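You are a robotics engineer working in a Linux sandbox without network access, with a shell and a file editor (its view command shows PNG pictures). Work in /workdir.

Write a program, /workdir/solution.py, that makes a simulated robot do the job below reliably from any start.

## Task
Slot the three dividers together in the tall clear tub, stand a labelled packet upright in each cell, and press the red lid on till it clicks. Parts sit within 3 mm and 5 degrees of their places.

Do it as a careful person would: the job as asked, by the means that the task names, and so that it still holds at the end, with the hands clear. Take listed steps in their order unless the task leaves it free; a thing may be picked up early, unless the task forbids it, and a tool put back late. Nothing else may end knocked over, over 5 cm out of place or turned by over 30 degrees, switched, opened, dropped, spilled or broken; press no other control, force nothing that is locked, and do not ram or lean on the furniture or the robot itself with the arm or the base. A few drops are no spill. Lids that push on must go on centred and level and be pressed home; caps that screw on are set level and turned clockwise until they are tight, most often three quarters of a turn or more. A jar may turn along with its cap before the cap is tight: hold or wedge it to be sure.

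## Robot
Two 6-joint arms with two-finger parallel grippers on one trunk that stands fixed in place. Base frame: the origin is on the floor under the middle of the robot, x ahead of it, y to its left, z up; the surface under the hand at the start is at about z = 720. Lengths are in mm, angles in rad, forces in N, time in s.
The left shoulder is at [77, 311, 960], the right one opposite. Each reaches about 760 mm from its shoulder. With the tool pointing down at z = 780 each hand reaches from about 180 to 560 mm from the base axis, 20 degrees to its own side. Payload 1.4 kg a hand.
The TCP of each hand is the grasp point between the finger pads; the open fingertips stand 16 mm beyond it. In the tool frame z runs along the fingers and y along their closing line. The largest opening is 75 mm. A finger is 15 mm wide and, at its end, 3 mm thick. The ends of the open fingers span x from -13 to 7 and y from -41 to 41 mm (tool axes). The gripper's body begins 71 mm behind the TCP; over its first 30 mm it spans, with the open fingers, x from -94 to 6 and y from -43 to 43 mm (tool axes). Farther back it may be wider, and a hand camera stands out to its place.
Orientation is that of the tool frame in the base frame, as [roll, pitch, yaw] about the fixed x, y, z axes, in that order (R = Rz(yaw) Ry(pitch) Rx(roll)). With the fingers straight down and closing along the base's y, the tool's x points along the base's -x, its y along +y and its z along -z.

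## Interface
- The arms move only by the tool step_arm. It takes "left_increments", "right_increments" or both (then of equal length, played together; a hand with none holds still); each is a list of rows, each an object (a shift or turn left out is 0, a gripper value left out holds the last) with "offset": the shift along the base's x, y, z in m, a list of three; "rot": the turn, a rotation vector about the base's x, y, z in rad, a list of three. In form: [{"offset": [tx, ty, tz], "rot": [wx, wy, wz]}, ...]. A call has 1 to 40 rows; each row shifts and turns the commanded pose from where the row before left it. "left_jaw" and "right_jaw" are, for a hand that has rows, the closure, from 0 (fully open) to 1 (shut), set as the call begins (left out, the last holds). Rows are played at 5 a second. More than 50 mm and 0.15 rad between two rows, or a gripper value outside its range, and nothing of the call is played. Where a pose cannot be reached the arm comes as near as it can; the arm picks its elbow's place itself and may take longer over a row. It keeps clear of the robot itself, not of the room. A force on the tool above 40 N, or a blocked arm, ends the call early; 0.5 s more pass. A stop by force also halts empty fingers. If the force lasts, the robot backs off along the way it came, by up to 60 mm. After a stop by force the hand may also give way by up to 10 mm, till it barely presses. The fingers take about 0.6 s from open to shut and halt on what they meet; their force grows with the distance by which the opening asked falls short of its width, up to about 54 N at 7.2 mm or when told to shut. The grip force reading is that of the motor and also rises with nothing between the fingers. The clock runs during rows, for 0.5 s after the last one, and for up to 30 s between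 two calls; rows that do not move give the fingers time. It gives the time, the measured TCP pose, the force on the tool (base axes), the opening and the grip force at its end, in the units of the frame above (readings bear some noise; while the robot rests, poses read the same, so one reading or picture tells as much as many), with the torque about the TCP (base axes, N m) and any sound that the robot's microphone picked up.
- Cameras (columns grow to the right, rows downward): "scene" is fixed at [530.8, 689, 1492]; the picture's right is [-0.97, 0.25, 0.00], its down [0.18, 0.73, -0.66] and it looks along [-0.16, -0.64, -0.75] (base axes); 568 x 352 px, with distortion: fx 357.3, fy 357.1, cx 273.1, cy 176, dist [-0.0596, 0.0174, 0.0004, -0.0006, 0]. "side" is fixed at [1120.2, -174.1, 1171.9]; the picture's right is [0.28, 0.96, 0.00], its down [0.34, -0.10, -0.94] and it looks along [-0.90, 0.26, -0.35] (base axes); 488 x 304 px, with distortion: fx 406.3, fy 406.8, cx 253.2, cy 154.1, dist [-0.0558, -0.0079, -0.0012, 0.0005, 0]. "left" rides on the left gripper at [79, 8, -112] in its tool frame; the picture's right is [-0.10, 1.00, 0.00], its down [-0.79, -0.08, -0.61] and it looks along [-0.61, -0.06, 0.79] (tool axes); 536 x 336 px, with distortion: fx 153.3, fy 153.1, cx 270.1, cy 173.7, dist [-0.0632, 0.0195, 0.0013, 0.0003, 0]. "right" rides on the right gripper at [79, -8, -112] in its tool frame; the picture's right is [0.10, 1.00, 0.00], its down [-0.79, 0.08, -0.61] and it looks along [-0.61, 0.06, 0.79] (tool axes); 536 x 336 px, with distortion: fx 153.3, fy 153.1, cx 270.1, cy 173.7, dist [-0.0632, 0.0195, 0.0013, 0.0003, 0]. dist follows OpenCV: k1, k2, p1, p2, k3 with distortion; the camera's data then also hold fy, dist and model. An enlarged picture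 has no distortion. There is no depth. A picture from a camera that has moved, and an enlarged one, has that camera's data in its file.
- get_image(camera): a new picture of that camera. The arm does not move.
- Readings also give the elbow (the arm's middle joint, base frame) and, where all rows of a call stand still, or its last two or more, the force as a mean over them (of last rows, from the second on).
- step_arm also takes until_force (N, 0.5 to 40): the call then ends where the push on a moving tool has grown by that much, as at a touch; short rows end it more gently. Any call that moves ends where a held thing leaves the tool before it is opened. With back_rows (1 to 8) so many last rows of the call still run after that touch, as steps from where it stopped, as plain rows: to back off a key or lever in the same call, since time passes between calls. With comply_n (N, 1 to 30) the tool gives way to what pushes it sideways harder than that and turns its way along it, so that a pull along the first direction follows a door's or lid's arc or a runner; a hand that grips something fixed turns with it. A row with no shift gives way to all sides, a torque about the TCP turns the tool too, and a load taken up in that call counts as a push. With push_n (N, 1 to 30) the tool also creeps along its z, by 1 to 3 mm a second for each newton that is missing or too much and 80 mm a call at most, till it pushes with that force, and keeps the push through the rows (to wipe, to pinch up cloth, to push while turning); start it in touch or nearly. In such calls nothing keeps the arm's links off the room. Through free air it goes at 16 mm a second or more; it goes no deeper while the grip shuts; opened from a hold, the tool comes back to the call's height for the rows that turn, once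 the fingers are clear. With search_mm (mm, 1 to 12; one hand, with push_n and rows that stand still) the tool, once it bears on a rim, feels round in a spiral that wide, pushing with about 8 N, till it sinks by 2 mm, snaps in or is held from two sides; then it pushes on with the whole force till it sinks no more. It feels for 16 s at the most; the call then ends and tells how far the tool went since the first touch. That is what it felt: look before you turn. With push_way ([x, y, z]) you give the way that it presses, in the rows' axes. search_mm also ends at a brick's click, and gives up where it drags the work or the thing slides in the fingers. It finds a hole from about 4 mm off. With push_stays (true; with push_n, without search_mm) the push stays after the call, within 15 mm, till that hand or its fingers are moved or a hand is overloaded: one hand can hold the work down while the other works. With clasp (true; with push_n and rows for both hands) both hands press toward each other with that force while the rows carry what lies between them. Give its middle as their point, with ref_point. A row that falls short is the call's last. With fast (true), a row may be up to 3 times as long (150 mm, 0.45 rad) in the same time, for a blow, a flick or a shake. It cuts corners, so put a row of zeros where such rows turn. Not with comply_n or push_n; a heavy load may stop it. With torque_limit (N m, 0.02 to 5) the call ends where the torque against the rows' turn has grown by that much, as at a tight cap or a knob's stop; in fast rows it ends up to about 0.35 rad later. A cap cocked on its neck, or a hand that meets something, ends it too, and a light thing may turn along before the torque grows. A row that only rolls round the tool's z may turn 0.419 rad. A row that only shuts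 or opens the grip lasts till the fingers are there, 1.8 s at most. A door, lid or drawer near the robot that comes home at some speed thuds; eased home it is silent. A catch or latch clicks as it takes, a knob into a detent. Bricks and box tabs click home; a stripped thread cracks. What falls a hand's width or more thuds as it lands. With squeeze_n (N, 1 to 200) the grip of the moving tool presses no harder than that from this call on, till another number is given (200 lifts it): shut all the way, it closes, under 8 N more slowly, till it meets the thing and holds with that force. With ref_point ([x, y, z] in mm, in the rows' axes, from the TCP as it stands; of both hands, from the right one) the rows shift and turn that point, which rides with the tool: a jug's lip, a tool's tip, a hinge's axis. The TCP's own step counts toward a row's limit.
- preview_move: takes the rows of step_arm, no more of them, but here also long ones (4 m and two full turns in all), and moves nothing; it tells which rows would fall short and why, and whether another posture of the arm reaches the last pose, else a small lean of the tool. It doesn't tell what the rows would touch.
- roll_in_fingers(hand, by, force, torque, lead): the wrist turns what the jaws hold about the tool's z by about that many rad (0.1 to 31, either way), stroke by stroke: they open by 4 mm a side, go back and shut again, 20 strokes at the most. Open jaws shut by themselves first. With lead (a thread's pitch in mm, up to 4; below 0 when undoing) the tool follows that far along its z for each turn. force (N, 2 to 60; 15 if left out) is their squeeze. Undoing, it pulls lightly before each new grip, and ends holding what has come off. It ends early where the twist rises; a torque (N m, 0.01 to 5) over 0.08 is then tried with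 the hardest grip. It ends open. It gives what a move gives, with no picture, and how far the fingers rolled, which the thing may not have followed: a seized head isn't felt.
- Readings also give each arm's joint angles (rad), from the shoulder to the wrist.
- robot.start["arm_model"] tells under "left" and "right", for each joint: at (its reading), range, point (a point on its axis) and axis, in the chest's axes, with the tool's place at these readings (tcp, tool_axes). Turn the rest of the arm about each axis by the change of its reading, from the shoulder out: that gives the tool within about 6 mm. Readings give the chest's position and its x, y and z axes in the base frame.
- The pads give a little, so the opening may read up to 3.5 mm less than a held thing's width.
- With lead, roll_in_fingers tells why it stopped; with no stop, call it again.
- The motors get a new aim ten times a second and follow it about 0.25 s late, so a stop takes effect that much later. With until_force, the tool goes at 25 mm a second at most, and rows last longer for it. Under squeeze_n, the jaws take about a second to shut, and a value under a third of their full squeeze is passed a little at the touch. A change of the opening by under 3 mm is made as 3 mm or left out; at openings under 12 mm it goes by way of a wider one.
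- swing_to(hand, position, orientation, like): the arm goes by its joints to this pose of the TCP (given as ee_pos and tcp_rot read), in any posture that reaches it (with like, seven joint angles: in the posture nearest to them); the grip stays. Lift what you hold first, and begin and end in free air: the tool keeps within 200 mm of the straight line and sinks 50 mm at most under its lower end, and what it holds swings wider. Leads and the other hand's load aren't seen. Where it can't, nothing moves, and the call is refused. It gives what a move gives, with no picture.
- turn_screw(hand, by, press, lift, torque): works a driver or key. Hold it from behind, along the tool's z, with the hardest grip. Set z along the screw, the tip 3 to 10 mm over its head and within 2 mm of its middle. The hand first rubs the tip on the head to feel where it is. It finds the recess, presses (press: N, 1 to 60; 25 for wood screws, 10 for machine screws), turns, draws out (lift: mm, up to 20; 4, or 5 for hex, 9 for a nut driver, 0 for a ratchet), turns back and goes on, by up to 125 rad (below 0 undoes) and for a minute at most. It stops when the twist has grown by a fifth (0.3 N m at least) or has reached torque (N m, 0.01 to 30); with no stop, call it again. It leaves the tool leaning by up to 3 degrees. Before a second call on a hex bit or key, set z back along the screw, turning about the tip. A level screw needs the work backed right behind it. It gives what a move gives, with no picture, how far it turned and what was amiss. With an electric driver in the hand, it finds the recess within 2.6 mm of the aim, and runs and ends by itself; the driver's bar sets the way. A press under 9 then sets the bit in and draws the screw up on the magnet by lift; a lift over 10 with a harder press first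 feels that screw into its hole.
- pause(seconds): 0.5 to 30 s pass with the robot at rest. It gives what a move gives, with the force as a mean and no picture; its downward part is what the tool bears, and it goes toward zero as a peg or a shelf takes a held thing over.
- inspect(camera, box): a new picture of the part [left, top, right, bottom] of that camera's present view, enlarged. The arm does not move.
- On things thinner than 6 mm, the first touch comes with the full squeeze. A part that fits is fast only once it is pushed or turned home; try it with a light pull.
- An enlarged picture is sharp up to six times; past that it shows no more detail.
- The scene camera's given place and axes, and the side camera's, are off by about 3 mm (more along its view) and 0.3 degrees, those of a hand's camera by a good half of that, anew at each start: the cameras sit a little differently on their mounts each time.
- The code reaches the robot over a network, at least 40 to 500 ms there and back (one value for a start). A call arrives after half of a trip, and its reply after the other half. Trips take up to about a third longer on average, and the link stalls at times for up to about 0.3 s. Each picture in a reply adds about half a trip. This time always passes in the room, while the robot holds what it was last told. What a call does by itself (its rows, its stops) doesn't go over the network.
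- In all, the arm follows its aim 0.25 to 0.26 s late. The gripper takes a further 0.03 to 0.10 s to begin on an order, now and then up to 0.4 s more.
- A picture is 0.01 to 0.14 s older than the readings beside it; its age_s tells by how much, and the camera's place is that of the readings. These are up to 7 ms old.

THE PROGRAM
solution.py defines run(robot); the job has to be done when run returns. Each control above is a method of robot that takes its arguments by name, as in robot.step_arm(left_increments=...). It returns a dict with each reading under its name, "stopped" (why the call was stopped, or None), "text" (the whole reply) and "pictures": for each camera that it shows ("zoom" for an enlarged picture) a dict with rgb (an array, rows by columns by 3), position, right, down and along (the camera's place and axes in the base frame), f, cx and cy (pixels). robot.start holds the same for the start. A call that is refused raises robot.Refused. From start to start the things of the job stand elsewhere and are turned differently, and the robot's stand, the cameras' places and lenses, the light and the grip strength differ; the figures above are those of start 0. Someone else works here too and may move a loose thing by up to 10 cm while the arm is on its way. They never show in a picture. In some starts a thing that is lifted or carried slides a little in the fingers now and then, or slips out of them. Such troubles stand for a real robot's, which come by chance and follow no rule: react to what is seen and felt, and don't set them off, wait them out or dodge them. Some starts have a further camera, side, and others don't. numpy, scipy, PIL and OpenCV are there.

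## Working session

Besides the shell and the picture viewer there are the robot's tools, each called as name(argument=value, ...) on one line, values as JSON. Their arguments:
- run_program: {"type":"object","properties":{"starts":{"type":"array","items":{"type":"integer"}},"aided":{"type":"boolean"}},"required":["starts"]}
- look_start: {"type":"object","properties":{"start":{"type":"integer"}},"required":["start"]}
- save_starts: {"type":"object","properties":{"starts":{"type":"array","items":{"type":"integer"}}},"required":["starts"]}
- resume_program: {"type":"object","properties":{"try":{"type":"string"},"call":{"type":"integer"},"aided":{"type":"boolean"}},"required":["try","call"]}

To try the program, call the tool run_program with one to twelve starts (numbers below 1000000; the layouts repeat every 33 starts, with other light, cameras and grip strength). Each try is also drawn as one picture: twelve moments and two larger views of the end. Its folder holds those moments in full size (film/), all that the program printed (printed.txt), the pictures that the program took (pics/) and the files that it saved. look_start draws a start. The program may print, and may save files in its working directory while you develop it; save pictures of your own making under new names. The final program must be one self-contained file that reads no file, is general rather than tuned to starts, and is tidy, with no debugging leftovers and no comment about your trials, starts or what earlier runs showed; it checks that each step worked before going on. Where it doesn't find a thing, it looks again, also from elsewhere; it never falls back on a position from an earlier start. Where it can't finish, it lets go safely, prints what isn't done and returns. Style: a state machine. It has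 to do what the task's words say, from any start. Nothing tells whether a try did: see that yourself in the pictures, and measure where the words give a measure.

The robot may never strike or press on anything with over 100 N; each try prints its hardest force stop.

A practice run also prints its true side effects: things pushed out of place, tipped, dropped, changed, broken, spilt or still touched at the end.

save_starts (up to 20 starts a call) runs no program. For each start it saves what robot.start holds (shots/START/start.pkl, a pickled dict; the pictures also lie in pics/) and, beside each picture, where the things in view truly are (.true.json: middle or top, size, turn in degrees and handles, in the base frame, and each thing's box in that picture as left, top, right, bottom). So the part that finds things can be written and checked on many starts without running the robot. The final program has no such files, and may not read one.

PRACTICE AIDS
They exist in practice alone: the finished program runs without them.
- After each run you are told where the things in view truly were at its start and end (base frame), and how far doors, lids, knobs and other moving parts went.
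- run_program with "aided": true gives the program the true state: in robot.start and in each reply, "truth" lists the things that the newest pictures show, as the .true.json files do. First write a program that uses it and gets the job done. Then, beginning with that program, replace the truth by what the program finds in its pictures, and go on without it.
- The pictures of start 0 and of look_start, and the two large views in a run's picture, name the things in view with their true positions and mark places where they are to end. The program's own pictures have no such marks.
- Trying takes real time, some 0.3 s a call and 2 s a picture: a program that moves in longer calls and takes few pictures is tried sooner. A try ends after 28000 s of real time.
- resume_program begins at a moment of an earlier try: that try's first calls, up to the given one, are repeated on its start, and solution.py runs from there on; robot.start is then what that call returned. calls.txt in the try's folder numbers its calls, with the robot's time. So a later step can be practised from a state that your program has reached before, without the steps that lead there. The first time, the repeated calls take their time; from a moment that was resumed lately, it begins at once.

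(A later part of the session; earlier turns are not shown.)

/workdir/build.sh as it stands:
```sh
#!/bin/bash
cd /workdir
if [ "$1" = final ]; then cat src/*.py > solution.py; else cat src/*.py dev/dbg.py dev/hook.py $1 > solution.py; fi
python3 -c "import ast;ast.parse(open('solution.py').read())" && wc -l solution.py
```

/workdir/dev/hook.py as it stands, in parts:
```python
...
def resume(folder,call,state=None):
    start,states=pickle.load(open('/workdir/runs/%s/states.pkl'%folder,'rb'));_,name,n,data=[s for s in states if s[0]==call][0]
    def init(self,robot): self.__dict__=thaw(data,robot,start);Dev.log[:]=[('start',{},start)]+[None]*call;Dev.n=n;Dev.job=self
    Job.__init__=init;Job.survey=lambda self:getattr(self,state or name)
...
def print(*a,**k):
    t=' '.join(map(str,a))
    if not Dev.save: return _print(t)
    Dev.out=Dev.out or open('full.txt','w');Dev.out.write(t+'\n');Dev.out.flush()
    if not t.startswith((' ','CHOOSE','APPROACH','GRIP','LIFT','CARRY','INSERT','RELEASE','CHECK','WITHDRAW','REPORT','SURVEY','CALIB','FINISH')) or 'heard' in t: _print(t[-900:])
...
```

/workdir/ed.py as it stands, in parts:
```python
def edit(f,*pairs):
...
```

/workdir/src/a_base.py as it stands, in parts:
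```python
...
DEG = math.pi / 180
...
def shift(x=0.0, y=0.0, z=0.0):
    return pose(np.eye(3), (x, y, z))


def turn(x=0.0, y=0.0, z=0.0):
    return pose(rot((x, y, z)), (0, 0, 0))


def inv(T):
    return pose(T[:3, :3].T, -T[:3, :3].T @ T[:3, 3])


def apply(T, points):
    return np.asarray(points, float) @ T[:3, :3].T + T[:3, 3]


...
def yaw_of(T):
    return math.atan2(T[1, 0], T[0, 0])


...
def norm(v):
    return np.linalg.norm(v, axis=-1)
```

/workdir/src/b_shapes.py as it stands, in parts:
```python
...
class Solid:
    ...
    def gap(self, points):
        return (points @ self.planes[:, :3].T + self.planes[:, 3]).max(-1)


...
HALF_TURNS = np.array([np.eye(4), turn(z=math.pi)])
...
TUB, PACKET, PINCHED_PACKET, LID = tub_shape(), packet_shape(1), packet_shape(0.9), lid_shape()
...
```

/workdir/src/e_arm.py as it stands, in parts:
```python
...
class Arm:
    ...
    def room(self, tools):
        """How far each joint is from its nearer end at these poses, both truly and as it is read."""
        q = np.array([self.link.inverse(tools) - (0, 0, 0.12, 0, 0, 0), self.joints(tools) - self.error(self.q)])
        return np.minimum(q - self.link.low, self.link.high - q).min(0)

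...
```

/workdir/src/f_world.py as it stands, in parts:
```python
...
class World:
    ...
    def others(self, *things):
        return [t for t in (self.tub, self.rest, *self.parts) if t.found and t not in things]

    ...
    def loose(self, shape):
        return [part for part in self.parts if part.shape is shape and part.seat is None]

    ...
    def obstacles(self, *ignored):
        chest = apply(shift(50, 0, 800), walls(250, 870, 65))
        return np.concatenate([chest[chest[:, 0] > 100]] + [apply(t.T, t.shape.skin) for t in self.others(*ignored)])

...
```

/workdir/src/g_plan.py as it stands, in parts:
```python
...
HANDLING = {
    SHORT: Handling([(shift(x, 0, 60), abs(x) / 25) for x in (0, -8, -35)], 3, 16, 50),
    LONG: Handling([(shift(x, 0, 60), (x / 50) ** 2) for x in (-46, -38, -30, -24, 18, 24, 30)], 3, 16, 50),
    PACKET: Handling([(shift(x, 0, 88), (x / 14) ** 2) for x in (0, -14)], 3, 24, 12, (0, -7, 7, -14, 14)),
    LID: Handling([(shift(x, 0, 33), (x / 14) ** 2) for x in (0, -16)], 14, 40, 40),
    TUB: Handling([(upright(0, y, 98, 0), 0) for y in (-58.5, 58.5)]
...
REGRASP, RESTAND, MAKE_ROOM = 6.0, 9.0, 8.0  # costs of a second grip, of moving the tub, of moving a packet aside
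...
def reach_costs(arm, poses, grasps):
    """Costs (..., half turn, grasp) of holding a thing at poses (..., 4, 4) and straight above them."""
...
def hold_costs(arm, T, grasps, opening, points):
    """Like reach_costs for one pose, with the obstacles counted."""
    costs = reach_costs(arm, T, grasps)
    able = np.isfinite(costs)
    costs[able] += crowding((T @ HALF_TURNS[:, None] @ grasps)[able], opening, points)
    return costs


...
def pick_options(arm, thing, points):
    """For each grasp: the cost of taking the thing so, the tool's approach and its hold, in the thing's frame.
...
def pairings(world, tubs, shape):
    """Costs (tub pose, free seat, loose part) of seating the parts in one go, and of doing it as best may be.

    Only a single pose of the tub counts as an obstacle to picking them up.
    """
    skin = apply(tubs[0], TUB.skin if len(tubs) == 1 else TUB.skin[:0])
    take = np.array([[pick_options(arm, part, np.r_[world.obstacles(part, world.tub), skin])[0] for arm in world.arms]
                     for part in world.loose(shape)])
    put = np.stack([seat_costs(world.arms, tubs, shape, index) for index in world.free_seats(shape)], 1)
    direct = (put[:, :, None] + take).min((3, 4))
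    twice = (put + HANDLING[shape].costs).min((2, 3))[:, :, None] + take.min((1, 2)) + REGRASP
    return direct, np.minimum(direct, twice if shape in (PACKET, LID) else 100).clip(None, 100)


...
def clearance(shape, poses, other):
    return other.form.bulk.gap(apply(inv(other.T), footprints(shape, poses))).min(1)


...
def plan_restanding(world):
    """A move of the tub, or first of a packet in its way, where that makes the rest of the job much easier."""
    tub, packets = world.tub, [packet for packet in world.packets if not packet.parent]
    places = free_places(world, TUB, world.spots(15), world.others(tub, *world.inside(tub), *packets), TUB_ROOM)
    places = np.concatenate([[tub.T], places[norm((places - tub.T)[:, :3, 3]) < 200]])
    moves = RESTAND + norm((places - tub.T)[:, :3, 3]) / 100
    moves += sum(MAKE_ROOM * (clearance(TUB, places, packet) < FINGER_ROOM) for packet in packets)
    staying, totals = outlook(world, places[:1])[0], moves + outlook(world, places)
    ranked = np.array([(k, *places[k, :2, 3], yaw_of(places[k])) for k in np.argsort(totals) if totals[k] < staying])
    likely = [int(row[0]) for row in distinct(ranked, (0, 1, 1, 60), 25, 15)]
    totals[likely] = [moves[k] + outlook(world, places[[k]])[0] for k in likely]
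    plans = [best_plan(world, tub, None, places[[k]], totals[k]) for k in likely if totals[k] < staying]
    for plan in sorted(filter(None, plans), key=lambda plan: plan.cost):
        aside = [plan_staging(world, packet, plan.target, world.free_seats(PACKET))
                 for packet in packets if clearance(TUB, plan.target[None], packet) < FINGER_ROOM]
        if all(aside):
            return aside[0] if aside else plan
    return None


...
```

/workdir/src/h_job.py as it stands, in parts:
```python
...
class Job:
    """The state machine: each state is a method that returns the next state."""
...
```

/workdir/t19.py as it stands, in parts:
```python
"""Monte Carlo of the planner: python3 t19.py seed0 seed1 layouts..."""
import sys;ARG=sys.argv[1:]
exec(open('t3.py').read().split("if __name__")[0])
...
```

```bash
cd /workdir; cat src/b_shapes.py src/e_arm.py
```

```text
# ---------------------------------------------------------------- shapes

class Solid:
    """A convex body, for sight lines and clearances."""

    def __init__(self, points):
        hull = ConvexHull(np.array(points, float))
        self.points = hull.points[hull.vertices]
        self.planes = np.unique(np.round(hull.equations, 5), axis=0)

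    def gap(self, points):
        return (points @ self.planes[:, :3].T + self.planes[:, 3]).max(-1)


def hidden(solids, eye, points, margin):
    """Which points the solids, grown by margin, hide from the eye."""
    result = np.zeros(len(points), bool)
    for solid in solids:
        near = solid.planes[:, :3] @ eye + solid.planes[:, 3] - margin
        rate = solid.planes[:, :3] @ (points - eye).T + 1e-9
        t = -near[:, None] / rate
        result |= np.where(rate < 0, t, 0).max(0).clip(0) < np.where(rate > 0, t, 1).min(0).clip(None, 1)
    return result


def box(x, y, z):
    return Solid(list(product(x, y, z)))


def loft(rings, step):
    """Edges of the body through rings of corners, each counter-clockwise as seen from the next.

    Each row is a short piece of edge: middle, half its run, and the normals of its two faces.
    """
    rings = np.array(rings, float)
    along = np.roll(rings, -1, 1) - rings
    sides = np.cross(along[:-1] + along[1:], np.diff(rings, axis=0))
    cap = np.cross(rings[0], np.roll(rings[0], -1, 0)).sum(0) * np.ones_like(rings[:1])
    faces = np.concatenate([-cap, sides, cap])
    faces /= norm(faces)[..., None]
    rows = []
    for k, i in product(range(len(rings)), range(rings.shape[1])):
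        edges = [(along[k, i], faces[k, i], faces[k + 1, i])]
        if k + 1 < len(rings):
            run = rings[k + 1, i] - rings[k, i]
            if np.cross(faces[k + 1, i - 1], faces[k + 1, i]) @ run > 0:
                edges.append((run, faces[k + 1, i - 1], faces[k + 1, i]))
        for run, first, second in edges:
            n = max(1, round(norm(run) / step))
            rows += [[rings[k, i] + run * (j + 0.5) / n, run / (2 * n), first, second] for j in range(n)]
    return np.array(rows)


def rounded(length, width, radius, z):
    """A ring of corners round a level rectangle with rounded corners."""
    angles = np.arange(4)[:, None] * math.pi / 2 + np.linspace(0, math.pi / 2, 4)
    signs = np.array([[1, 1], [-1, 1], [-1, -1], [1, -1]])
    return [(sx * (length / 2 - radius) + radius * math.cos(a), sy * (width / 2 - radius) + radius * math.sin(a), z)
            for (sx, sy), arc in zip(signs, angles) for a in arc]


def plate(outline, thickness, step):
    """Edges of an upright plate whose (x, z) outline runs counter-clockwise."""
    return loft([[(x, y, z) for x, z in outline] for y in (thickness / 2, -thickness / 2)], step)


def moved(T, edges):
    edges = edges @ T[:3, :3].T
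    edges[:, 0] += T[:3, 3]
    return edges


def centred(length, width, top, bottom=0):
    return box((-length / 2, length / 2), (-width / 2, width / 2), (bottom, top))


def walls(length, width, top):
    """Points all over the upright sides of a box."""
    ring = [(x, s * width / 2) for s in (-1, 1) for x in np.linspace(-length / 2, length / 2, 2 + length // 6)]
    ring += [(s * length / 2, y) for s in (-1, 1) for y in np.linspace(-width / 2, width / 2, 2 + width // 6)[1:-1]]
    return np.array([(x, y, z) for x, y in ring for z in np.arange(top, max(0, top - 60), -18)])


class Shape:
    """A part: its edges, the colour channel in which it outshines its ground, what it hides, and its skin.

    Its origin is the middle of its foot and x its length; half a turn about z leaves it the same.
    """

    def __init__(self, name, size, edges, channel, contrast, opaque, skin):
        self.name, (self.length, self.width, self.height) = name, size
        self.edges, self.channel, self.contrast = np.concatenate(edges), channel, contrast
        self.bulk, self.opaque, self.skin = centred(*size), opaque, np.concatenate(skin)


TABLE = 720
FLOOR, RIB_TOP, RIM = 4.3, 79, 99.7  # heights in the tub
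CHANNEL = 19.5  # from the tub's middle to a long divider's channel
REST_TOP = 29
HALF_TURNS = np.array([np.eye(4), turn(z=math.pi)])


def tub_shape():
    """The clear tub, known by its outline and the ribs of its channels."""
    edges, ribs = [loft([rounded(142, 116, 5.7, 0), rounded(146, 120, 7.7, 3.7), rounded(146, 120, 7.7, RIM)], 7)], []
    section = [(2.3, FLOOR), (5.2, FLOOR), (5.2, RIB_TOP), (2.3, RIB_TOP - 5)]
    rib = plate(section, 5, 7)
    channels = [shift(y=54.5)] + [shift(67.5, y) @ turn(z=math.pi / 2) for y in (-CHANNEL, CHANNEL)]
    for side, channel, cheek in product(HALF_TURNS, channels, HALF_TURNS):
        T = side @ channel @ cheek
        edges.append(moved(T, rib[rib[:, 0, 2] > FLOOR + 1]))
        ribs.append(Solid(apply(T, [(x, y, z) for x, z in section for y in (-2.5, 2.5)])))
    return Shape("tub", (146, 120, 100), edges, "pale", 8, ribs, [walls(142, 116, RIM)] + [r.points for r in ribs])


def divider_shape(name, length, lower_slots, upper_slots):
    def side(slots):
        notch = [(-4, 0), (-2.1, 3), (-2.1, 32), (2.1, 32), (2.1, 3), (4, 0)]
        return ([(3 - length / 2, 0)] + [(s + x, z) for s in slots for x, z in notch]
                + [(length / 2 - 3, 0), (length / 2, 3)])

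    outline = side(lower_slots) + [(-x, 64 - z) for x, z in side(upper_slots)]
    return Shape(name, (length, 3, 64), [plate(outline, 3, 6)], "pale", 20,
                 [Solid([(x, y, z) for x, z in outline for y in (-1.5, 1.5)])], [walls(length, 3, 64)])


def packet_shape(fullness):
    """The clear packet, known by the label on each face."""
    corners = np.array([(-17.3, -9.5, 49.5), (17.3, -9.5, 49.5), (17.3, -2.7, 67.6), (-17.3, -2.7, 67.6)])
    label = loft(np.array([corners + (0, 0.02, 0), corners]) * (1, fullness, 1), 4)
    section = (9, 0), (12, 20), (11.5, 38), (9.5, 49.5), (1.1, 72)
    pouch = Solid([(x, s * y, z) for x in (-26, 26) for s in (-fullness, fullness) for y, z in section])
    return Shape("packet", (58, 25, 88), [moved(T, label) for T in HALF_TURNS], "yellow", 25,
                 [pouch, centred(52, 1, 84, 50)], [walls(58, 3, 88), walls(58, 25, 50)])


def lid_shape():
    slab = [rounded(153.7, 127.7, 10.7, 0), rounded(153.7, 127.7, 10.7, 11), rounded(151.5, 125.5, 9.6, 12.1)]
    return Shape("lid", (154, 128, 32), [loft(slab, 7)], "red", 15,
                 [Solid(np.concatenate(slab)), centred(70, 14, 32)], [walls(154, 128, 12), walls(70, 14, 32)])


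TUB, PACKET, PINCHED_PACKET, LID = tub_shape(), packet_shape(1), packet_shape(0.9), lid_shape()
SHORT = divider_shape("short divider", 112, [], [-CHANNEL, CHANNEL])
LONG = divider_shape("long divider", 138, [0], [])
RACKED = [(SHORT, shift(z=14)), (LONG, shift(0, -28, 14)), (LONG, shift(0, 28, 14))]

# The places in the tub, in the order of the job, and how far off a part may sit: turns (deg), then shifts.
SEATS = {SHORT: [upright(0, 0, FLOOR, math.pi / 2)],
         LONG: [shift(0, y, FLOOR) for y in (-CHANNEL, CHANNEL)],
         PACKET: [shift(x, y, FLOOR) for x in (-35.75, 35.75) for y in (-39, 0, 39)],
         LID: [shift(z=RIM - 8.6)]}
PLAY = {SHORT: (4, 4, 4, 9, 2.7, 2.7), LONG: (4, 4, 4, 9, 2.7, 2.7),
        PACKET: (5, 5, 5, 3, 3, 3), LID: (1.5, 1.5, 2, 4, 4, 4)}
SAFE_SHARE = 0.6  # of a packet's play; the rest is left for errors of sight


def rest_shape(dividers):
    """The wooden rest, known by the dividers (shape, pose) that stand in it."""
    wood = [centred(110, 80, 14)] + [box((-50, 50), (y - 8.3, y + 8.3), (14, REST_TOP)) for y in (-28, 0, 28)]
    return Shape("divider rest", (138, 80, 78), [LONG.edges[:0]] + [moved(T, shape.edges) for shape, T in dividers],
                 "pale", 20, wood + [Solid(apply(T, shape.opaque[0].points)) for shape, T in dividers],
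                 [walls(110, 80, REST_TOP)])


REST = rest_shape([])


# ---------------------------------------------------------------- moving a soft arm

class Stopped(Exception):
    """A move ended early."""


class Arm:
    """One arm, and the frame of its tool as it truly stands.

    The readings are off by the base's place, joint offsets, the wrist's sag, the first joint's slack and a
    rest that changes with posture; the belief learns these from the hand's camera. Each joint is aimed ahead of its
    goal by what its friction holds it back.
    """

    REST_DOUBT = np.diag(np.square([0.1, 0.06, 0.06, 0.12, 0.12, 0.12])) * DEG ** 2
    LEADS = np.array([[-6.5, -28, -19, -14, -11, -9], [6.5, 22, 13, 11.5, 11, 9]]) * 1e-3
    STIFFNESS = np.repeat([80e3, 12e3], 3)

    def __init__(self, robot, side, belief, both):
        self.robot, self.side, self.belief, self.both = robot, side, belief, both
        self.link = Linkage(robot.start["arm_model"][side], np.round(robot.start["chest position"]))
        self.parent = Frame(belief, np.eye(4), (0, 0))
        self.parent.loosen(doubt((1, 1, 0, 10, 10, 6), self.link.base))
        fixed = belief.extend(np.diag(np.square([0.6, 0.5, 0.6, 2.5, 2.5, 2.5, 0.1, 0.1, 0.04])) * DEG ** 2)
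        belief.mean[fixed][6:] = np.array([0.54, 0.56, -0.19]) * DEG
        self.rest = belief.extend(self.REST_DOUBT)
        self.span = slice(fixed.start, self.rest.stop)
        self.slack, self.gap, self.reply, self.known = 0.0, 75.0, robot.start, (None,)
        self.command, self.learnt, self.sounds = read_pose(robot.start, side), np.zeros((2, 6)), ""
        out = np.sign(self.link.base[1])
        self.post = shift(290, 360 * out, 1020) @ turn(z=-60 * DEG * out) @ turn(y=-30 * DEG) @ DOWN
        for x, y, z in (400, 80, 800), (450, 280, 780), (300, 280, 950):
            self.q = self.link.inverse(shift(x, y * out, z) @ DOWN)
            belief.confine(motion(self, self.T)[3:], (4, 5, 3))
        self.q = self.link.inverse(self.command)

    def joints(self, tools):
        return self.link.inverse(inv(self.parent.T) @ tools)

    def tool(self, q):
        return self.parent.T @ self.link.forward(q)[0]

    def room(self, tools):
        """How far each joint is from its nearer end at these poses, both truly and as it is read."""
        q = np.array([self.link.inverse(tools) - (0, 0, 0.12, 0, 0, 0), self.joints(tools) - self.error(self.q)])
        return np.minimum(q - self.link.low, self.link.high - q).min(0)

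    def error_terms(self, q, slack):
        """The matrix that turns the arm's part of the belief into the errors of its joint readings."""
        T, axes, points = self.link.forward(q)
        terms = np.c_[np.eye(6), np.zeros((6, 3)), np.eye(6)]
        terms[[3, 4], [6, 7]] = -0.012 * np.cross(axes[3:5], apply(T, HAND_MIDDLE) - points[3:5])[:, 2]
        terms[0, 8] = slack
        return terms

    def error(self, q, slack=0.0):
        return self.error_terms(q, slack) @ self.belief.mean[self.span]

    def angles(self):
        return self.q + self.error(self.q, self.slack)

    def posture(self):
        """The believed pose of the tool, the basis of its errors, and the places of the joints."""
        errors = self.belief.mean[self.span]
        key = self.q.tobytes(), errors.tobytes()
        if key != self.known[0]:
            terms = self.error_terms(self.q, self.slack)
            T, axes, points = self.link.forward(self.q + terms @ errors)
            twists = np.c_[axes @ T[:3, :3], np.cross(axes, T[:3, 3] - points) @ T[:3, :3]]
            self.known = key, T, twists.T @ terms, points
        return self.known[1:]

    @property
    def T(self):
        return self.parent.T @ self.posture()[0]

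    @property
    def basis(self):
        return self.posture()[1]

    @property
    def gripping(self):
        return self.gap > 0.8 and self.reply[self.side + "_grasp_force"] > 4

    def limbs(self):
        """Rough solids of the arm, for what it hides from the cameras."""
        joints, cube = apply(self.parent.T, self.posture()[2]), np.array(list(product((-36, 36), repeat=3)))
        motor = joints[4] + 70 * np.sign(joints[4] - self.link.base) * np.abs(self.link.forward(self.q)[1][4])
        return [Solid(np.r_[a + cube, b + cube]) for a, b in zip(joints[:5], [*joints[1:5], motor])]

    def note(self, reply):
        """Takes in new readings; an idle arm creeps, too."""
        q = (self.link.inverse(read_pose(reply, self.side)) + np.array(reply[self.side + "_joint angles"])[JOINTS]) / 2
        keep = math.exp(-0.02 - norm(q - self.q) / 0.5)
        self.belief.fade(self.rest, keep, (1 - keep ** 2) * self.REST_DOUBT)
        self.learnt = math.sqrt(keep) * self.learnt.clip(-0.02, 0.02)
        self.slack, self.q = float(np.clip(self.slack + (q - self.q)[0] / 0.0035, -1, 1)), q
        self.reply, self.gap = reply, reply[self.side + "_finger_gap"]

    def call(self, rows, **options):
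        reply = self.robot.step_arm(**{self.side + "_increments": rows}, **options)
        self.sounds += reply.get("heard", "")
        for arm in self.both:
            arm.note(reply)
        if reply["stopped"]:
            self.command = read_pose(reply, self.side)
            raise Stopped

    def play(self, aims):
        """Sends joint aims as rows of tool steps, rounded as the robot takes them."""
        rows, poses = [], [self.command]
        for aim in aims:
            for T in line(poses[-1], self.link.forward(aim)[0], 45, 0.14):
                R, p = poses[-1][:3, :3], poses[-1][:3, 3]
                offset, swing = np.round([(T[:3, 3] - p) / 1000, rotvec(T[:3, :3] @ R.T)], 4)
                poses.append(pose(rot(swing) @ R, p + 1000 * offset))
                rows.append({"offset": offset.tolist(), "rot": swing.tolist()})
        for first in range(0, len(rows), 40):
            self.call(rows[first:first + 40])
            self.command = poses[min(first + 40, len(rows))]

    def leads(self, q):
        """How far ahead each joint must be aimed to go back and forth; the shoulder's friction grows with reach."""
        lever = norm((apply(self.link.forward(q)[0], HAND_MIDDLE) - self.link.base)[:2])
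        return self.LEADS * (1, (lever + 50) / 500, 1, 1, 1, 1) + self.learnt

    def follow(self, goals, learn=0.0):
        """Leads the joints through true angles; in free air it may learn from what they miss the last by."""
        ways = np.diff([self.angles(), *goals], axis=0)
        ways = np.sign(ways) * (np.abs(ways) * len(goals) > 0.001)
        readings = [goal - self.error(goal, way[0] or self.slack) for goal, way in zip(goals, ways)]
        readings = np.clip(readings, self.link.low, self.link.high - 0.02)
        aims = [q + (self.leads(q) * [1 - way, 1 + way]).mean(0)
                for q, way in zip([self.q, *readings], [ways[0], *ways])]
        self.play(aims + aims[-1:] * 2)
        short = (readings[-1] - self.q).clip(-0.01, 0.01)
        self.learnt += learn * short * (0.75 * np.abs(ways[-1]) + np.outer((-0.25, 0.25), ways[-1]))

    def eased(self, tool, points):
        """A tool pose, leaning about points (tool frame) where the elbow or the wrist would be near its end."""
        pivot = apply(tool, points).mean(0)
        leans = np.array([self.link.leaned(tool, pivot, angle) for angle in np.linspace(0, MOST_EASE, 29)])
        return leans[self.room(leans)[:, 2:4].min(1).clip(None, 0.04).argmax()]

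    def slide(self, tool, points=TIPS, stride=10, gently=0):
        """Goes in a straight line, the first mm of it gently: the wrist trails the more, the faster it goes."""
        poses = line(self.T, tool, 2, 0.01)
        self.follow([self.joints(self.eased(T, points)) for k, T in enumerate(poses)
                     if 2 * k < gently or (len(poses) - 1 - k) % (stride // 2) == 0])

    def travel(self, tool, load, floor):
        """Swings to a pose, with the hand and the load's corners (tool frame) kept above floor."""
        corners = np.concatenate([load] + [solid.points for solid in gripper(round(self.gap))])
        start, end = self.angles(), self.joints(tool)
        steps, path = 2 + int(np.abs(end - start) @ (1.5, 1.5, 1, 1, 1, 0.7) / 0.14), []
        for k in range(1, steps):
            q = start + (end - start) * (k - 0.5) / (steps - 1)
            while apply(self.tool(q), corners)[:, 2].min() < floor + min(22, 10 * k, 10 * (steps - k)):
                q[1] -= 0.005
            path.append(q)
        self.follow(path + [end], learn=0.15)

    def miss(self, tool, points):
        """How far points (tool frame) are at most from where the pose would put them: sideways and upward."""
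        apart = apply(self.T, points) - apply(self.eased(tool, points), points)
        return norm(apart[:, :2]).max(), apart[:, 2].max()

    def settle(self, tool, points, within=1.0, leeway=4.0):
        """Nudges as few joints as will bring points (tool frame) over their places, at about their height."""
        goal = self.joints(self.eased(tool, points))
        for _ in range(5):
            aside, above = self.miss(tool, points)
            if aside < within and abs(above) < leeway:
                break
            T, axes, centres = self.link.forward(self.angles())
            J = np.c_[70 * axes, np.cross(axes, apply(T, points).mean(0) - centres) * (1, 1, within / leeway)].T
            wanted = J @ (goal - self.angles())
            steps = np.linalg.pinv(J * np.array(list(product((0, 1), repeat=6)))[1:, None]) @ wanted
            scatter = (np.abs(steps) > 1e-9) * (0.0012 + 0.1 * np.abs(steps)) * norm(J.T)
            best = np.hypot(norm(steps @ J.T - wanted), norm(scatter)).argmin()
            self.follow([self.angles() + steps[best]], learn=0.5)

    def bear_down(self, force):
        """Winds up the joints' springs till the fingertips push straight down that hard, and unwinds them."""
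        T, axes, centres = self.link.forward(self.angles())
        bends = -force * np.cross(axes, apply(T, TIPS.mean(0)) - centres)[:, 2] / self.STIFFNESS
        bends += bends.clip(*self.leads(self.q))
        ramp = np.linspace(0, 1, 11)
        self.play(self.q + np.outer(np.r_[ramp, np.ones(6), ramp[::-1], 0], bends))

    def jaws(self, opening, squeeze=30):
        self.call([{"offset": [0, 0, 0]}] * (3 if opening else 7),
                  **{self.side + "_jaw": 1 - opening / 75}, squeeze_n=squeeze)
```

```bash
cd /workdir; cat > var/review.py <<'EOF'
def resume_review(folder,call):
    resume(folder,call)
    _init=Job.__init__
    def init(self,robot):
        _init(self,robot);self.judged_at={p:np.zeros((8,3)) for p in self.world.packets};self.tries=Counter()
    Job.__init__=init
EOF
(cat var/review.py; echo "resume_review('037_start210',570)") > var/r1.py; ./build.sh var/r1.py; wc -l mc1.txt mc2.txt; grep -i -E "FAIL|Traceback|Error" mc1.txt mc2.txt | head
```

```text
1809 solution.py
  102 mc1.txt
   56 mc2.txt
  158 total
```

resume_program(try="037_start210", call=570, aided=true)

```text
start 210: the program ran to its end; ended at 1529 s after 601 calls; force stops 0; side effects: none; picture: runs/038_start210/film.png
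truly, at the start (base frame, mm): tall clear tub middle [549.0, -18.0, 770.0], turned -101.0 degrees; short divider middle [525.0, 149.0, 766.0], turned 2.0 degrees; long divider middle [524.0, 177.0, 766.0], turned 2.0 degrees; long divider middle [526.0, 121.0, 766.0], turned 2.0 degrees; yellow label packet middle [409.0, 129.0, 764.0], turned 169.0 degrees; yellow label packet middle [426.0, -136.0, 764.0], turned -12.0 degrees; yellow label packet middle [503.0, -172.0, 764.0], turned -136.0 degrees; yellow label packet middle [408.0, 56.0, 764.0], turned -101.0 degrees; yellow label packet middle [425.0, -211.0, 764.0], turned -12.0 degrees; yellow label packet middle [437.0, -31.0, 764.0], turned -72.0 degrees; red tub lid middle [581.0, 285.0, 738.0], turned -7.0 degrees; divider rest middle [525.0, 149.0, 734.0], turned -88.0 degrees; small zip bag middle [685.0, 242.0, 722.0]; small zip bag middle [682.0, 132.0, 722.0]; small zip bag middle [685.0, 352.0, 722.0]
truly, at the end (base frame, mm): tall clear tub middle [458.0, -44.0, 770.0], turned -180.0 degrees; short divider middle [457.0, -44.0, 756.0], turned 90.0 degrees; long divider middle [457.0, -24.0, 756.0], turned 180.0 degrees; long divider middle [457.0, -63.0, 756.0], turned -180.0 degrees; yellow label packet middle [422.0, -81.0, 768.0], turned 0.0 degrees; yellow label packet middle [423.0, -4.0, 768.0], turned -180.0 degrees; yellow label packet middle [493.0, -42.0, 768.0], turned 0.0 degrees; yellow label packet middle [494.0, -82.0, 768.0], turned -180.0 degrees; yellow label packet middle [493.0, -4.0, 768.0], turned -180.0 degrees; yellow label packet middle [422.0, -43.0, 768.0], turned -180.0 degrees; red tub lid middle [458.0, -44.0, 827.0], turned 0.0 degrees; divider rest middle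 [523.0, 156.0, 734.0], turned -83.0 degrees
truly, parts that move: kitchen scale tare button slides from 0 (shut) to 2 (open) mm: -0 at the start, -0 to -0 on the way, -0 at the end
REVIEW c570 686s
REVIEW c673 836s
RECOVER c709 901s
RETRIEVE c710 902s
REVIEW c715 910s
PRESS c1150 1635s
   TEXT 1162 heard: snap
Done: three dividers and six packets are in the tub, and the lid has clicked home.
END c1171 1684s
```

```bash
cd /workdir; python3 tl.py runs/038_start210 1.8; python3 truth.py 038; grep -E "^[A-Z_]+ c|STOPPED|TEXT" runs/038_start210/full.txt | grep -v -E "^(GRIP|RELEASE|WITHDRAW|CHECK|CHOOSE)" | cut -c1-170
```

```text
0 [] [ 549.  -18. -101.] 
571 ['REVIEW'] [564.  48.  14.] 0:(6,-2) 1:(6,0) 2:(-4,1) 3:(4,1) 4:(-2,1) 5:(0,-2)
641 ['LIFT'] [553.  52.  13.] 
645 ['CARRY'] [544.  57.  13.] 
646 ['CARRY'] [456.  23. -90.] 
652 ['INSERT'] [458.  21. -91.] 
654 ['INSERT'] [456.  19. -90.] 
659 ['INSERT'] [458.  17. -90.] 
709 ['LIFT'] [496.  19. -91.] 0:(6,-5) 1:(6,-4) 2:(-2,3) 3:(5,-6) 4:(-1,-5) 5:(1,-5)
741 ['GRIP'] [496.  19. -91.] 0:(6,-5) 1:(6,-4) 2:(-4,0) 3:(5,-6) 4:(-1,-5) 5:(1,-5)
744 ['LIFT'] [491.  10. -92.] 
748 ['CARRY'] [487.   6. -92.] 
749 ['CARRY'] [ 445.  -52. -180.] 
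753 ['CARRY'] [ 433.  -61. -180.] 
754 ['CARRY'] [ 445.  -54. -180.] 
758 ['CARRY'] [ 434.  -61. -180.] 
759 ['CARRY'] [ 447.  -52. -180.] 
763 ['CARRY'] [ 435.  -59. -180.] 
764 ['CARRY'] [ 446.  -51. -180.] 
768 ['CARRY'] [ 436.  -59. -180.] 
769 ['CARRY'] [ 447.  -53. -180.] 
773 ['CARRY'] [ 436.  -59. -180.] 
774 ['CARRY'] [ 447.  -50. -180.] 
778 ['CARRY'] [ 437.  -57. -180.] 
779 ['CARRY'] [ 449.  -49. -180.] 
783 ['INSERT'] [ 446.  -50. -180.] 
784 ['INSERT'] [ 449.  -50. -180.] 
785 ['INSERT'] [ 448.  -48. -180.] 
786 ['INSERT'] [451. -48. 180.] 
788 ['INSERT'] [454. -46. 180.] 
795 ['INSERT'] [456. -45. 180.] 
802 ['INSERT'] [ 455.  -45. -180.] 
803 ['INSERT'] [455. -45. 180.] 
816 ['INSERT'] [458. -44. 180.] 0:(7,-5) 1:(7,-4) 2:(-3,1) 3:(5,-5) 4:(-1,-5) 5:(0,-4)
820 ['WITHDRAW'] [ 458.  -44. -180.] 0:(7,-5) 1:(7,-4) 2:(-3,1) 3:(5,-5) 4:(-1,-5) 5:(0,-5)
860 ['INSERT'] [ 458.  -44. -180.] 0:(1,-1) 1:(6,-4) 2:(-4,1) 3:(5,-5) 4:(-1,-5) 5:(0,-5)
903 ['INSERT'] [ 458.  -44. -180.] 0:(1,-1) 1:(6,-4) 2:(-4,1) 3:(5,-5) 4:(-1,-5) 5:(1,-1)
951 ['INSERT'] [ 458.  -44. -180.] 0:(1,-1) 1:(2,0) 2:(-4,1) 3:(5,-5) 4:(-1,-5) 5:(0,-2)
1000 ['INSERT'] [ 458.  -44. -180.] 0:(1,-1) 1:(1,-1) 2:(-4,0) 3:(0,-3) 4:(-1,-5) 5:(0,-2)
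1005 ['INSERT'] [ 458.  -44. -180.] 0:(1,-1) 1:(1,-1) 2:(-4,0) 3:(0,-0) 4:(-1,-5) 5:(0,-2)
1050 ['INSERT'] [ 458.  -44. -180.] 0:(1,-1) 1:(1,-1) 2:(-4,0) 3:(0,-0) 4:(0,-2) 5:(0,-2)
1098 ['INSERT'] [ 458.  -44. -180.] 0:(1,-1) 1:(1,-1) 2:(-0,-1) 3:(-1,-0) 4:(0,-1) 5:(0,-2)
038_start210  1.8 1.6 1.8 1.2 0.8 0.9
6 mean [-0.25 -0.6 ] std [0.64 1.07]
REVIEW c570 686s
APPROACH c627 744s tub left cost 125.8 at [562.  48.] grasp [ -0. -58.  98.] tilt 30 to [456.  16. 720.]
LIFT c640 766s
CARRY c644 774s
INSERT c649 789s
REVIEW c673 836s
APPROACH c694 869s tub left cost 117.9 at [455.  17.] grasp [ -0. -58.  98.] tilt 45 to [471.  16. 720.]
LIFT c708 895s
   STOPPED 709 stopped in row 11 (left hand): the held thing left the tool; the commanded pose is now the measured one
   TEXT 709 stopped in row 11 (left hand): the held thing left the tool; the commanded pose is now the measured one
RECOVER c709 901s
LIFT c709 901s
RETRIEVE c710 902s
REVIEW c715 910s
APPROACH c727 936s tub right cost 28.6 at [494.  18.] grasp [  0. -58.  98.] tilt 45 to [456. -44. 720.]
LIFT c743 972s
CARRY c747 980s
CARRY c752 1002s
CARRY c757 1012s
CARRY c762 1021s
CARRY c767 1031s
CARRY c772 1041s
CARRY c777 1049s
INSERT c782 1058s
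APPROACH c825 1146s packet right cost 1.2 at [486.  -4.] grasp [ 0.  0. 88.] tilt 25 to [36. 39.  4.]
LIFT c839 1170s
CARRY c843 1177s
INSERT c847 1181s
APPROACH c869 1213s packet right cost 0.4 at [420. -79.] grasp [ 0.  0. 88.] tilt 10 to [-36. -39.   4.]
LIFT c883 1229s
CARRY c887 1235s
INSERT c891 1239s
APPROACH c913 1272s packet right cost 0.2 at [486. -44.] grasp [ 0.  0. 88.] tilt 20 to [36.  0.  4.]
LIFT c928 1288s
CARRY c932 1294s
INSERT c936 1299s
APPROACH c963 1342s packet right cost 0.5 at [415.  -8.] grasp [ 0.  0. 88.] tilt 15 to [-36.  39.   4.]
LIFT c977 1359s
CARRY c981 1366s
INSERT c985 1371s
APPROACH c1014 1420s packet right cost 0.0 at [421. -46.] grasp [ 0.  0. 88.] tilt 10 to [-36.   0.   4.]
LIFT c1028 1438s
CARRY c1032 1445s
INSERT c1036 1450s
APPROACH c1060 1494s packet right cost 0.6 at [496. -84.] grasp [ 0.  0. 88.] tilt 15 to [ 36. -39.   4.]
LIFT c1075 1512s
CARRY c1079 1520s
INSERT c1084 1527s
APPROACH c1107 1565s lid left cost 0.3 at [578. 284.] grasp [ 0.  0. 33.] tilt 25 to [ 0.  0. 91.]
LIFT c1124 1593s
CARRY c1128 1600s
INSERT c1132 1608s
PRESS c1150 1635s
   TEXT 1162 heard: snap
FINISH c1168 1675s
REPORT c1171 1684s
END c1171 1684s
```

View /workdir/runs/038_start210/film.png

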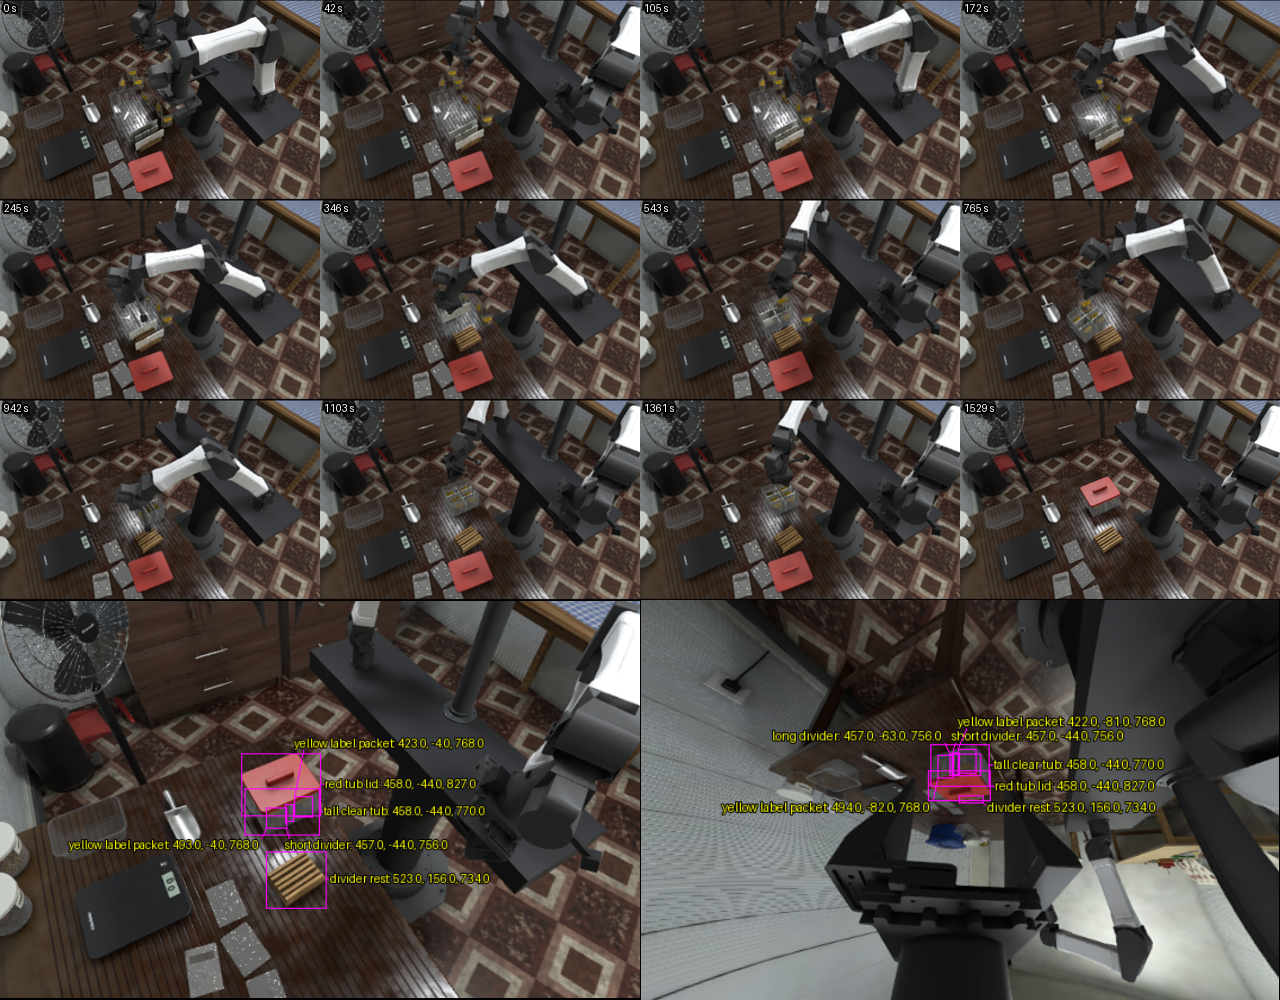

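```bash
cd /workdir; pgrep -af t19.py; wc -l mc1.txt mc2.txt; grep -i -E "FAIL|Traceback|Error" mc1.txt mc2.txt | head; echo; echo "repeated tub moves / late tub moves:"; grep -E "\*Tu.*\*Tu|(Sh|Lo)[lr][0-9]+ .*\*Tu" mc1.txt mc2.txt; echo; grep -h -E "^[0-9]+ 31 " mc1.txt mc2.txt; echo; grep -h -E "^[0-9]+ 30 " mc1.txt mc2.txt; echo; echo "layouts with tub moves"; grep -h "\*Tu" mc1.txt | awk '{print $2}' | sort -n | uniq -c | tr '\n' ';'; cat ed.py
```

```text
  132 mc1.txt
  120 mc2.txt
  252 total
mc2.txt:36 31 *Tur114 Shl1 Lol0 Lol1 Par0 Par0 Par0 Par0 Par1 FAIL could not reach to put the packet in its place 20.8s

repeated tub moves / late tub moves:

10 31 *Tur25 Shl1 Lol0 Lol1 Par0 Par0 Par0 Par0 Par0 Pal10 Lil0 24.1s
11 31 *Tur26 Shl1 Lol0 Lol1 Par0 Par0 Par0 Par0 Par1 Pal11 Lil0 16.8s
12 31 *Tur25 Shl1 Lol0 Lol1 Par0 Par0 Par0 Par0 Par1 Pal10 Lil0 20.3s
13 31 *Tur114 Shl1 Lol0 Lol1 Par0 Par0 Par0 Par0 Par0 Pal13 Lil0 20.3s
20 31 *Tur114 Shl1 Lol0 Lol1 Par0 Par0 Par0 Par0 Par1 Pal12 Lil0 21.9s
21 31 *Tur113 Shl1 Lol0 Lol1 Par0 Par0 Par0 Par0 Par1 Pal12 Lil0 21.8s
22 31 *Tur26 Shl1 Lol0 Lol1 Par0 Par0 Par0 Par0 Par1 Pal11 Lil0 23.0s
23 31 *Tur25 Shl1 Lol0 Lol1 Par0 Par0 Par0 Par0 Par0 Pal10 Lil0 22.5s
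24 31 *Tur26 Shl1 Lol0 Lol1 Par0 Par0 Par0 Par0 Par0 Pal11 Lil0 20.8s
25 31 *Tur114 Shl1 Lol0 Lol1 Par0 Par0 Par0 Par0 Par1 Pal12 Lil0 16.2s
26 31 *Tur26 Shl1 Lol0 Lol1 Par0 Par0 Par0 Par0 Par1 Pal11 Lil0 17.3s
27 31 *Tur25 Shl1 Lol0 Lol1 Par0 Par0 Par0 Par0 Par1 Pal10 Lil0 18.9s
28 31 *Tur25 Shl1 Lol0 Lol1 Par0 Par0 Par0 Par0 Par1 Pal10 Lil0 19.0s
29 31 *Tur25 Shl1 Lol0 Lol1 Par0 Par0 Par0 Par0 Par0 Pal10 Lil0 21.2s
30 31 *Tur26 Shl1 Lol0 Lol1 Par0 Par0 Par0 Par0 Par0 Pal10 Lil0 22.3s
31 31 *Tur114 Shl1 Lol0 Lol1 Par0 Par0 Par0 Par0 Par1 Pal13 Lil0 21.4s
32 31 *Tur26 Shl1 Lol0 Lol1 Par0 Par0 Par0 Par0 Par1 Pal11 Lil0 20.2s
33 31 *Tur113 Shl1 Lol0 Lol1 Par0 Par0 Par0 Par0 Par0 Pal13 Lil0 16.1s
34 31 *Tur26 Shl1 Lol0 Lol1 Par0 Par0 Par0 Par0 Par1 Pal11 Lil0 21.6s
35 31 *Tur26 Shl1 Lol0 Lol1 Par0 Par0 Par0 Par0 Par0 Pal10 Lil0 20.3s
36 31 *Tur114 Shl1 Lol0 Lol1 Par0 Par0 Par0 Par0 Par1 FAIL could not reach to put the packet in its place 20.8s
37 31 *Tur26 Shl1 Lol0 Lol1 Par0 Par0 Par0 Par0 Par1 Pal10 Lil0 21.5s
38 31 *Tur114 Shl1 Lol0 Lol1 Par0 Par0 Par0 Par0 Par1 Pal13 Lil0 20.6s
39 31 *Tur26 Shl1 Lol0 Lol1 Par0 Par0 Par0 Par0 Par0 Pal10 Lil0 20.2s

10 30 *Par1 *Tur31 Shl3 Lol1 Lol2 Par0 Par0 Par1 Par1 Par3 Par3 Lil1 33.7s
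11 30 *Par0 *Tur32 Shl3 Lol1 Lol2 Par0 Par0 Pal1 Par1 Par1 Par6 Lil1 25.8s
12 30 *Par1 *Tur29 Shl3 Lol1 Lol1 Par0 Par0 Pal1 Par1 Par1 Par5 Lil1 31.0s
13 30 *Par1 *Tur30 Shl3 Lol1 Lol2 Par0 Par0 Par1 Par1 Par1 Par5 Lil1 30.2s
20 30 *Par0 *Pal0 *Tur23 Shl0 Lol0 Lol1 Par0 Par0 Par0 Pal1 Par2 Par5 Lil0 45.2s
21 30 *Par1 *Tur30 Shl3 Lol1 Lol2 Par0 Par1 Pal1 Par1 Par1 Par6 Lil1 34.5s
22 30 *Par0 *Tur30 Shl3 Lol1 Lol2 Par0 Par0 Par1 Par1 Par1 Par5 Lil1 33.5s
23 30 *Par1 *Tur30 Shl3 Lol1 Lol2 Par0 Par0 Par1 Par1 Par3 Par3 Lil1 33.9s
24 30 *Par1 *Tur30 Shl3 Lol1 Lol2 Par0 Par0 Pal1 Par1 Par1 Par5 Lil1 29.3s
25 30 *Par0 *Tur30 Shl3 Lol1 Lol2 Par0 Par0 Par1 Par1 Par3 Par3 Lil1 25.5s
26 30 *Par0 *Tur28 Shl3 Lol1 Lol1 Par0 Par0 Pal1 Par1 Pal2 Par4 Lil1 26.9s
27 30 *Par1 *Tur30 Shl3 Lol1 Lol2 Par0 Par0 Par1 Par1 Par3 Par3 Lil1 26.6s
28 30 *Par1 *Tur31 Shl5 Lol1 Lol2 Par0 Par0 Par1 Par1 Par3 Par3 Lil1 31.6s
29 30 *Par1 *Tur29 Shl3 Lol1 Lol2 Par0 Par0 Par1 Par1 Par1 Par5 Lil1 30.4s
30 30 *Par1 *Tur31 Shl3 Lol1 Lol2 Par0 Par0 Pal1 Par1 Par1 Par6 Lil1 34.0s
31 30 *Par0 *Tur30 Shl3 Lol1 Lol2 Par0 Par0 Par1 Par1 Par1 Par5 Lil1 33.8s
32 30 *Par0 *Tur31 Shl3 Lol1 Lol2 Par0 Par0 Par1 Par1 Par1 Par5 Lil1 30.5s
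33 30 *Par1 *Tur29 Shl3 Lol1 Lol2 Par0 Par0 Pal1 Par1 Par1 Par5 Lil1 34.8s
34 30 *Par1 *Tur31 Shl3 Lol1 Lol2 Par0 Par0 Pal1 Par1 Par1 Par5 Lil1 28.8s
35 30 *Par1 *Tur31 Shl3 Lol1 Lol2 Par0 Par0 Pal1 Par1 Par1 Par6 Lil1 34.7s
36 30 *Par0 *Tur30 Shl3 Lol1 Lol2 Par0 Par0 Par1 Par1 Par1 Par5 Lil1 27.8s
37 30 *Par0 *Tur30 Shl3 Lol1 Lol2 Par0 Par0 Par1 Par1 Par1 Par5 Lil1 36.7s
38 30 *Par1 *Tur32 Shl3 Lol1 Lol2 Par0 Par1 Par1 Par1 Par3 Par4 Lil1 33.3s
39 30 *Par0 *Tur34 Shl3 Lol1 Lol2 Par0 Par1 Pal1 Par1 Par2 Par6 Lil1 31.9s

layouts with tub moves
      3 6;      4 8;      4 9;      4 12;      3 17;      3 19;      4 27;      4 28;      4 30;      4 31;def edit(f,*pairs):
    s=open('/workdir/'+f).read()
    for p in pairs:
        if len(p)==2:
            assert p[0] in s,('missing',f,p[0]);s=s.replace(*p)
        else:
            a=s.index(p[0]);b=s.index(p[1],a) if p[1] else len(s);s=s[:a]+p[2]+s[b:]
    open('/workdir/'+f,'w').write(s)
```

```bash
cd /workdir; python3 - <<'EOF'
from ed import edit
edit('src/g_plan.py',
('''    Only a single pose of the tub counts as an obstacle to picking them up.
''','''    Only a single pose of the tub counts as an obstacle to picking them up; those that are in it go with it.
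'''),
('''    take = np.array([[pick_options(arm, part, np.r_[world.obstacles(part, world.tub), skin])[0] for arm in world.arms]
                     for part in world.loose(shape)])
''','''    take = np.array([[HANDLING[shape].costs if part.parent is world.tub else
                      pick_options(arm, part, np.r_[world.obstacles(part, world.tub), skin])[0] for arm in world.arms]
                     for part in world.loose(shape)])
'''),
('''    moves = RESTAND + norm((places - tub.T)[:, :3, 3]) / 100
''','''    moves = RESTAND * (1 + len(world.packets) - len(packets)) + norm((places - tub.T)[:, :3, 3]) / 100
'''))
EOF
cat > t20.py <<'EOF'
import sys
src=open('t19.py').read().replace("import sys;ARG=sys.argv[1:]","ARG=['36','37','31']")
exec(src)
p=w.loose(PACKET)[0];print('packet',p.T[:3,3],yaw_of(p.T)/DEG)
for t in w.others(p): 
    if not t.parent: print(t.shape.name,t.T[:3,3].round(),round(yaw_of(t.T)/DEG),clearance(PACKET,p.T[None],t))
way,top=HANDLING[PACKET],shift(z=80);points=w.obstacles(p)
ground = apply(inv(p.T), points) * (1, 1, 0) + (0, 0, 5)
for lean in (0,-7,7,-14,14,-20,20):
    T=top @ turn(x=lean * DEG) @ inv(top)
    print(lean,'room',PACKET.bulk.gap(apply(inv(T), ground)).min().round(1),[(a.side,a.room(p.T@HALF_TURNS[:,None]@T@way.grasps).min(-1).max().round(3),reach_costs(a,p.T,T@way.grasps).min().round(1),hold_costs(a,p.T,T@way.grasps,24,points).min().round(1)) for a in w.arms])
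EOF
python3 t20.py | tail -14
```

```text
36 31 *Tur114 Shl1 Lol0 Lol1 Par0 Par0 Par0 Par0 Par1 FAIL could not reach to put the packet in its place 28.1s
packet [608.7 -94.9 720. ] -71.33684755093958
tub [416. -46. 720.] 180 [98.44]
divider rest [554.  74. 720.] -1 [95.59]
lid [475. 262. 720.] 8 [278.11]
0 room 79.5 [('right', np.float64(-0.859), np.float64(inf), np.float64(inf)), ('left', np.float64(-0.467), np.float64(inf), np.float64(inf))]
-7 room 72.2 [('right', np.float64(-0.605), np.float64(inf), np.float64(inf)), ('left', np.float64(-0.596), np.float64(inf), np.float64(inf))]
7 room 86.1 [('right', np.float64(-0.606), np.float64(inf), np.float64(inf)), ('left', np.float64(-0.343), np.float64(inf), np.float64(inf))]
-14 room 64.1 [('right', np.float64(-0.287), np.float64(inf), np.float64(inf)), ('left', np.float64(-0.526), np.float64(inf), np.float64(inf))]
14 room 91.3 [('right', np.float64(-0.29), np.float64(inf), np.float64(inf)), ('left', np.float64(0.041), np.float64(inf), np.float64(inf))]
-20 room 55.7 [('right', np.float64(0.303), np.float64(2.0), np.float64(2.0)), ('left', np.float64(-0.411), np.float64(inf), np.float64(inf))]
20 room 91.7 [('right', np.float64(0.297), np.float64(2.0), np.float64(2.0)), ('left', np.float64(0.264), np.float64(2.0), np.float64(2.0))]
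```

```bash
cd /workdir; python3 - <<'EOF'
from ed import edit
s=open('src/g_plan.py').read()
if '-20, 20)' not in s:
    edit('src/g_plan.py',('3, 24, 12, (0, -7, 7, -14, 14)),','3, 24, 12, (0, -7, 7, -14, 14, -20, 20)),'))
EOF
grep -n -E "PACKET: Handling|moves = |take = np" src/g_plan.py; awk 'length>120{print FILENAME": "FNR}' src/*.py; python3 t20.py | head -1
echo "HANDLING[PACKET].leans=(0,-7,7,-20,20)" > var/lean.py; ./build.sh var/lean.py
```

```text
19:    PACKET: Handling([(shift(x, 0, 88), (x / 14) ** 2) for x in (0, -14)], 3, 24, 12, (0, -7, 7, -14, 14, -20, 20)),
112:    take = np.array([[HANDLING[shape].costs if part.parent is world.tub else
183:    moves = RESTAND * (1 + len(world.packets) - len(packets)) + norm((places - tub.T)[:, :3, 3]) / 100
36 31 *Tur23 Shl1 Lol0 Lol1 Par0 Par0 Par0 Par0 Par1 Par9 Lil0 25.4s
1804 solution.py
Traceback (most recent call last):
  File "/workdir/t20.py", line 4, in <module>
    p=w.loose(PACKET)[0];print('packet',p.T[:3,3],yaw_of(p.T)/DEG)
      ~~~~~~~~~~~~~~~^^^
IndexError: list index out of range
```

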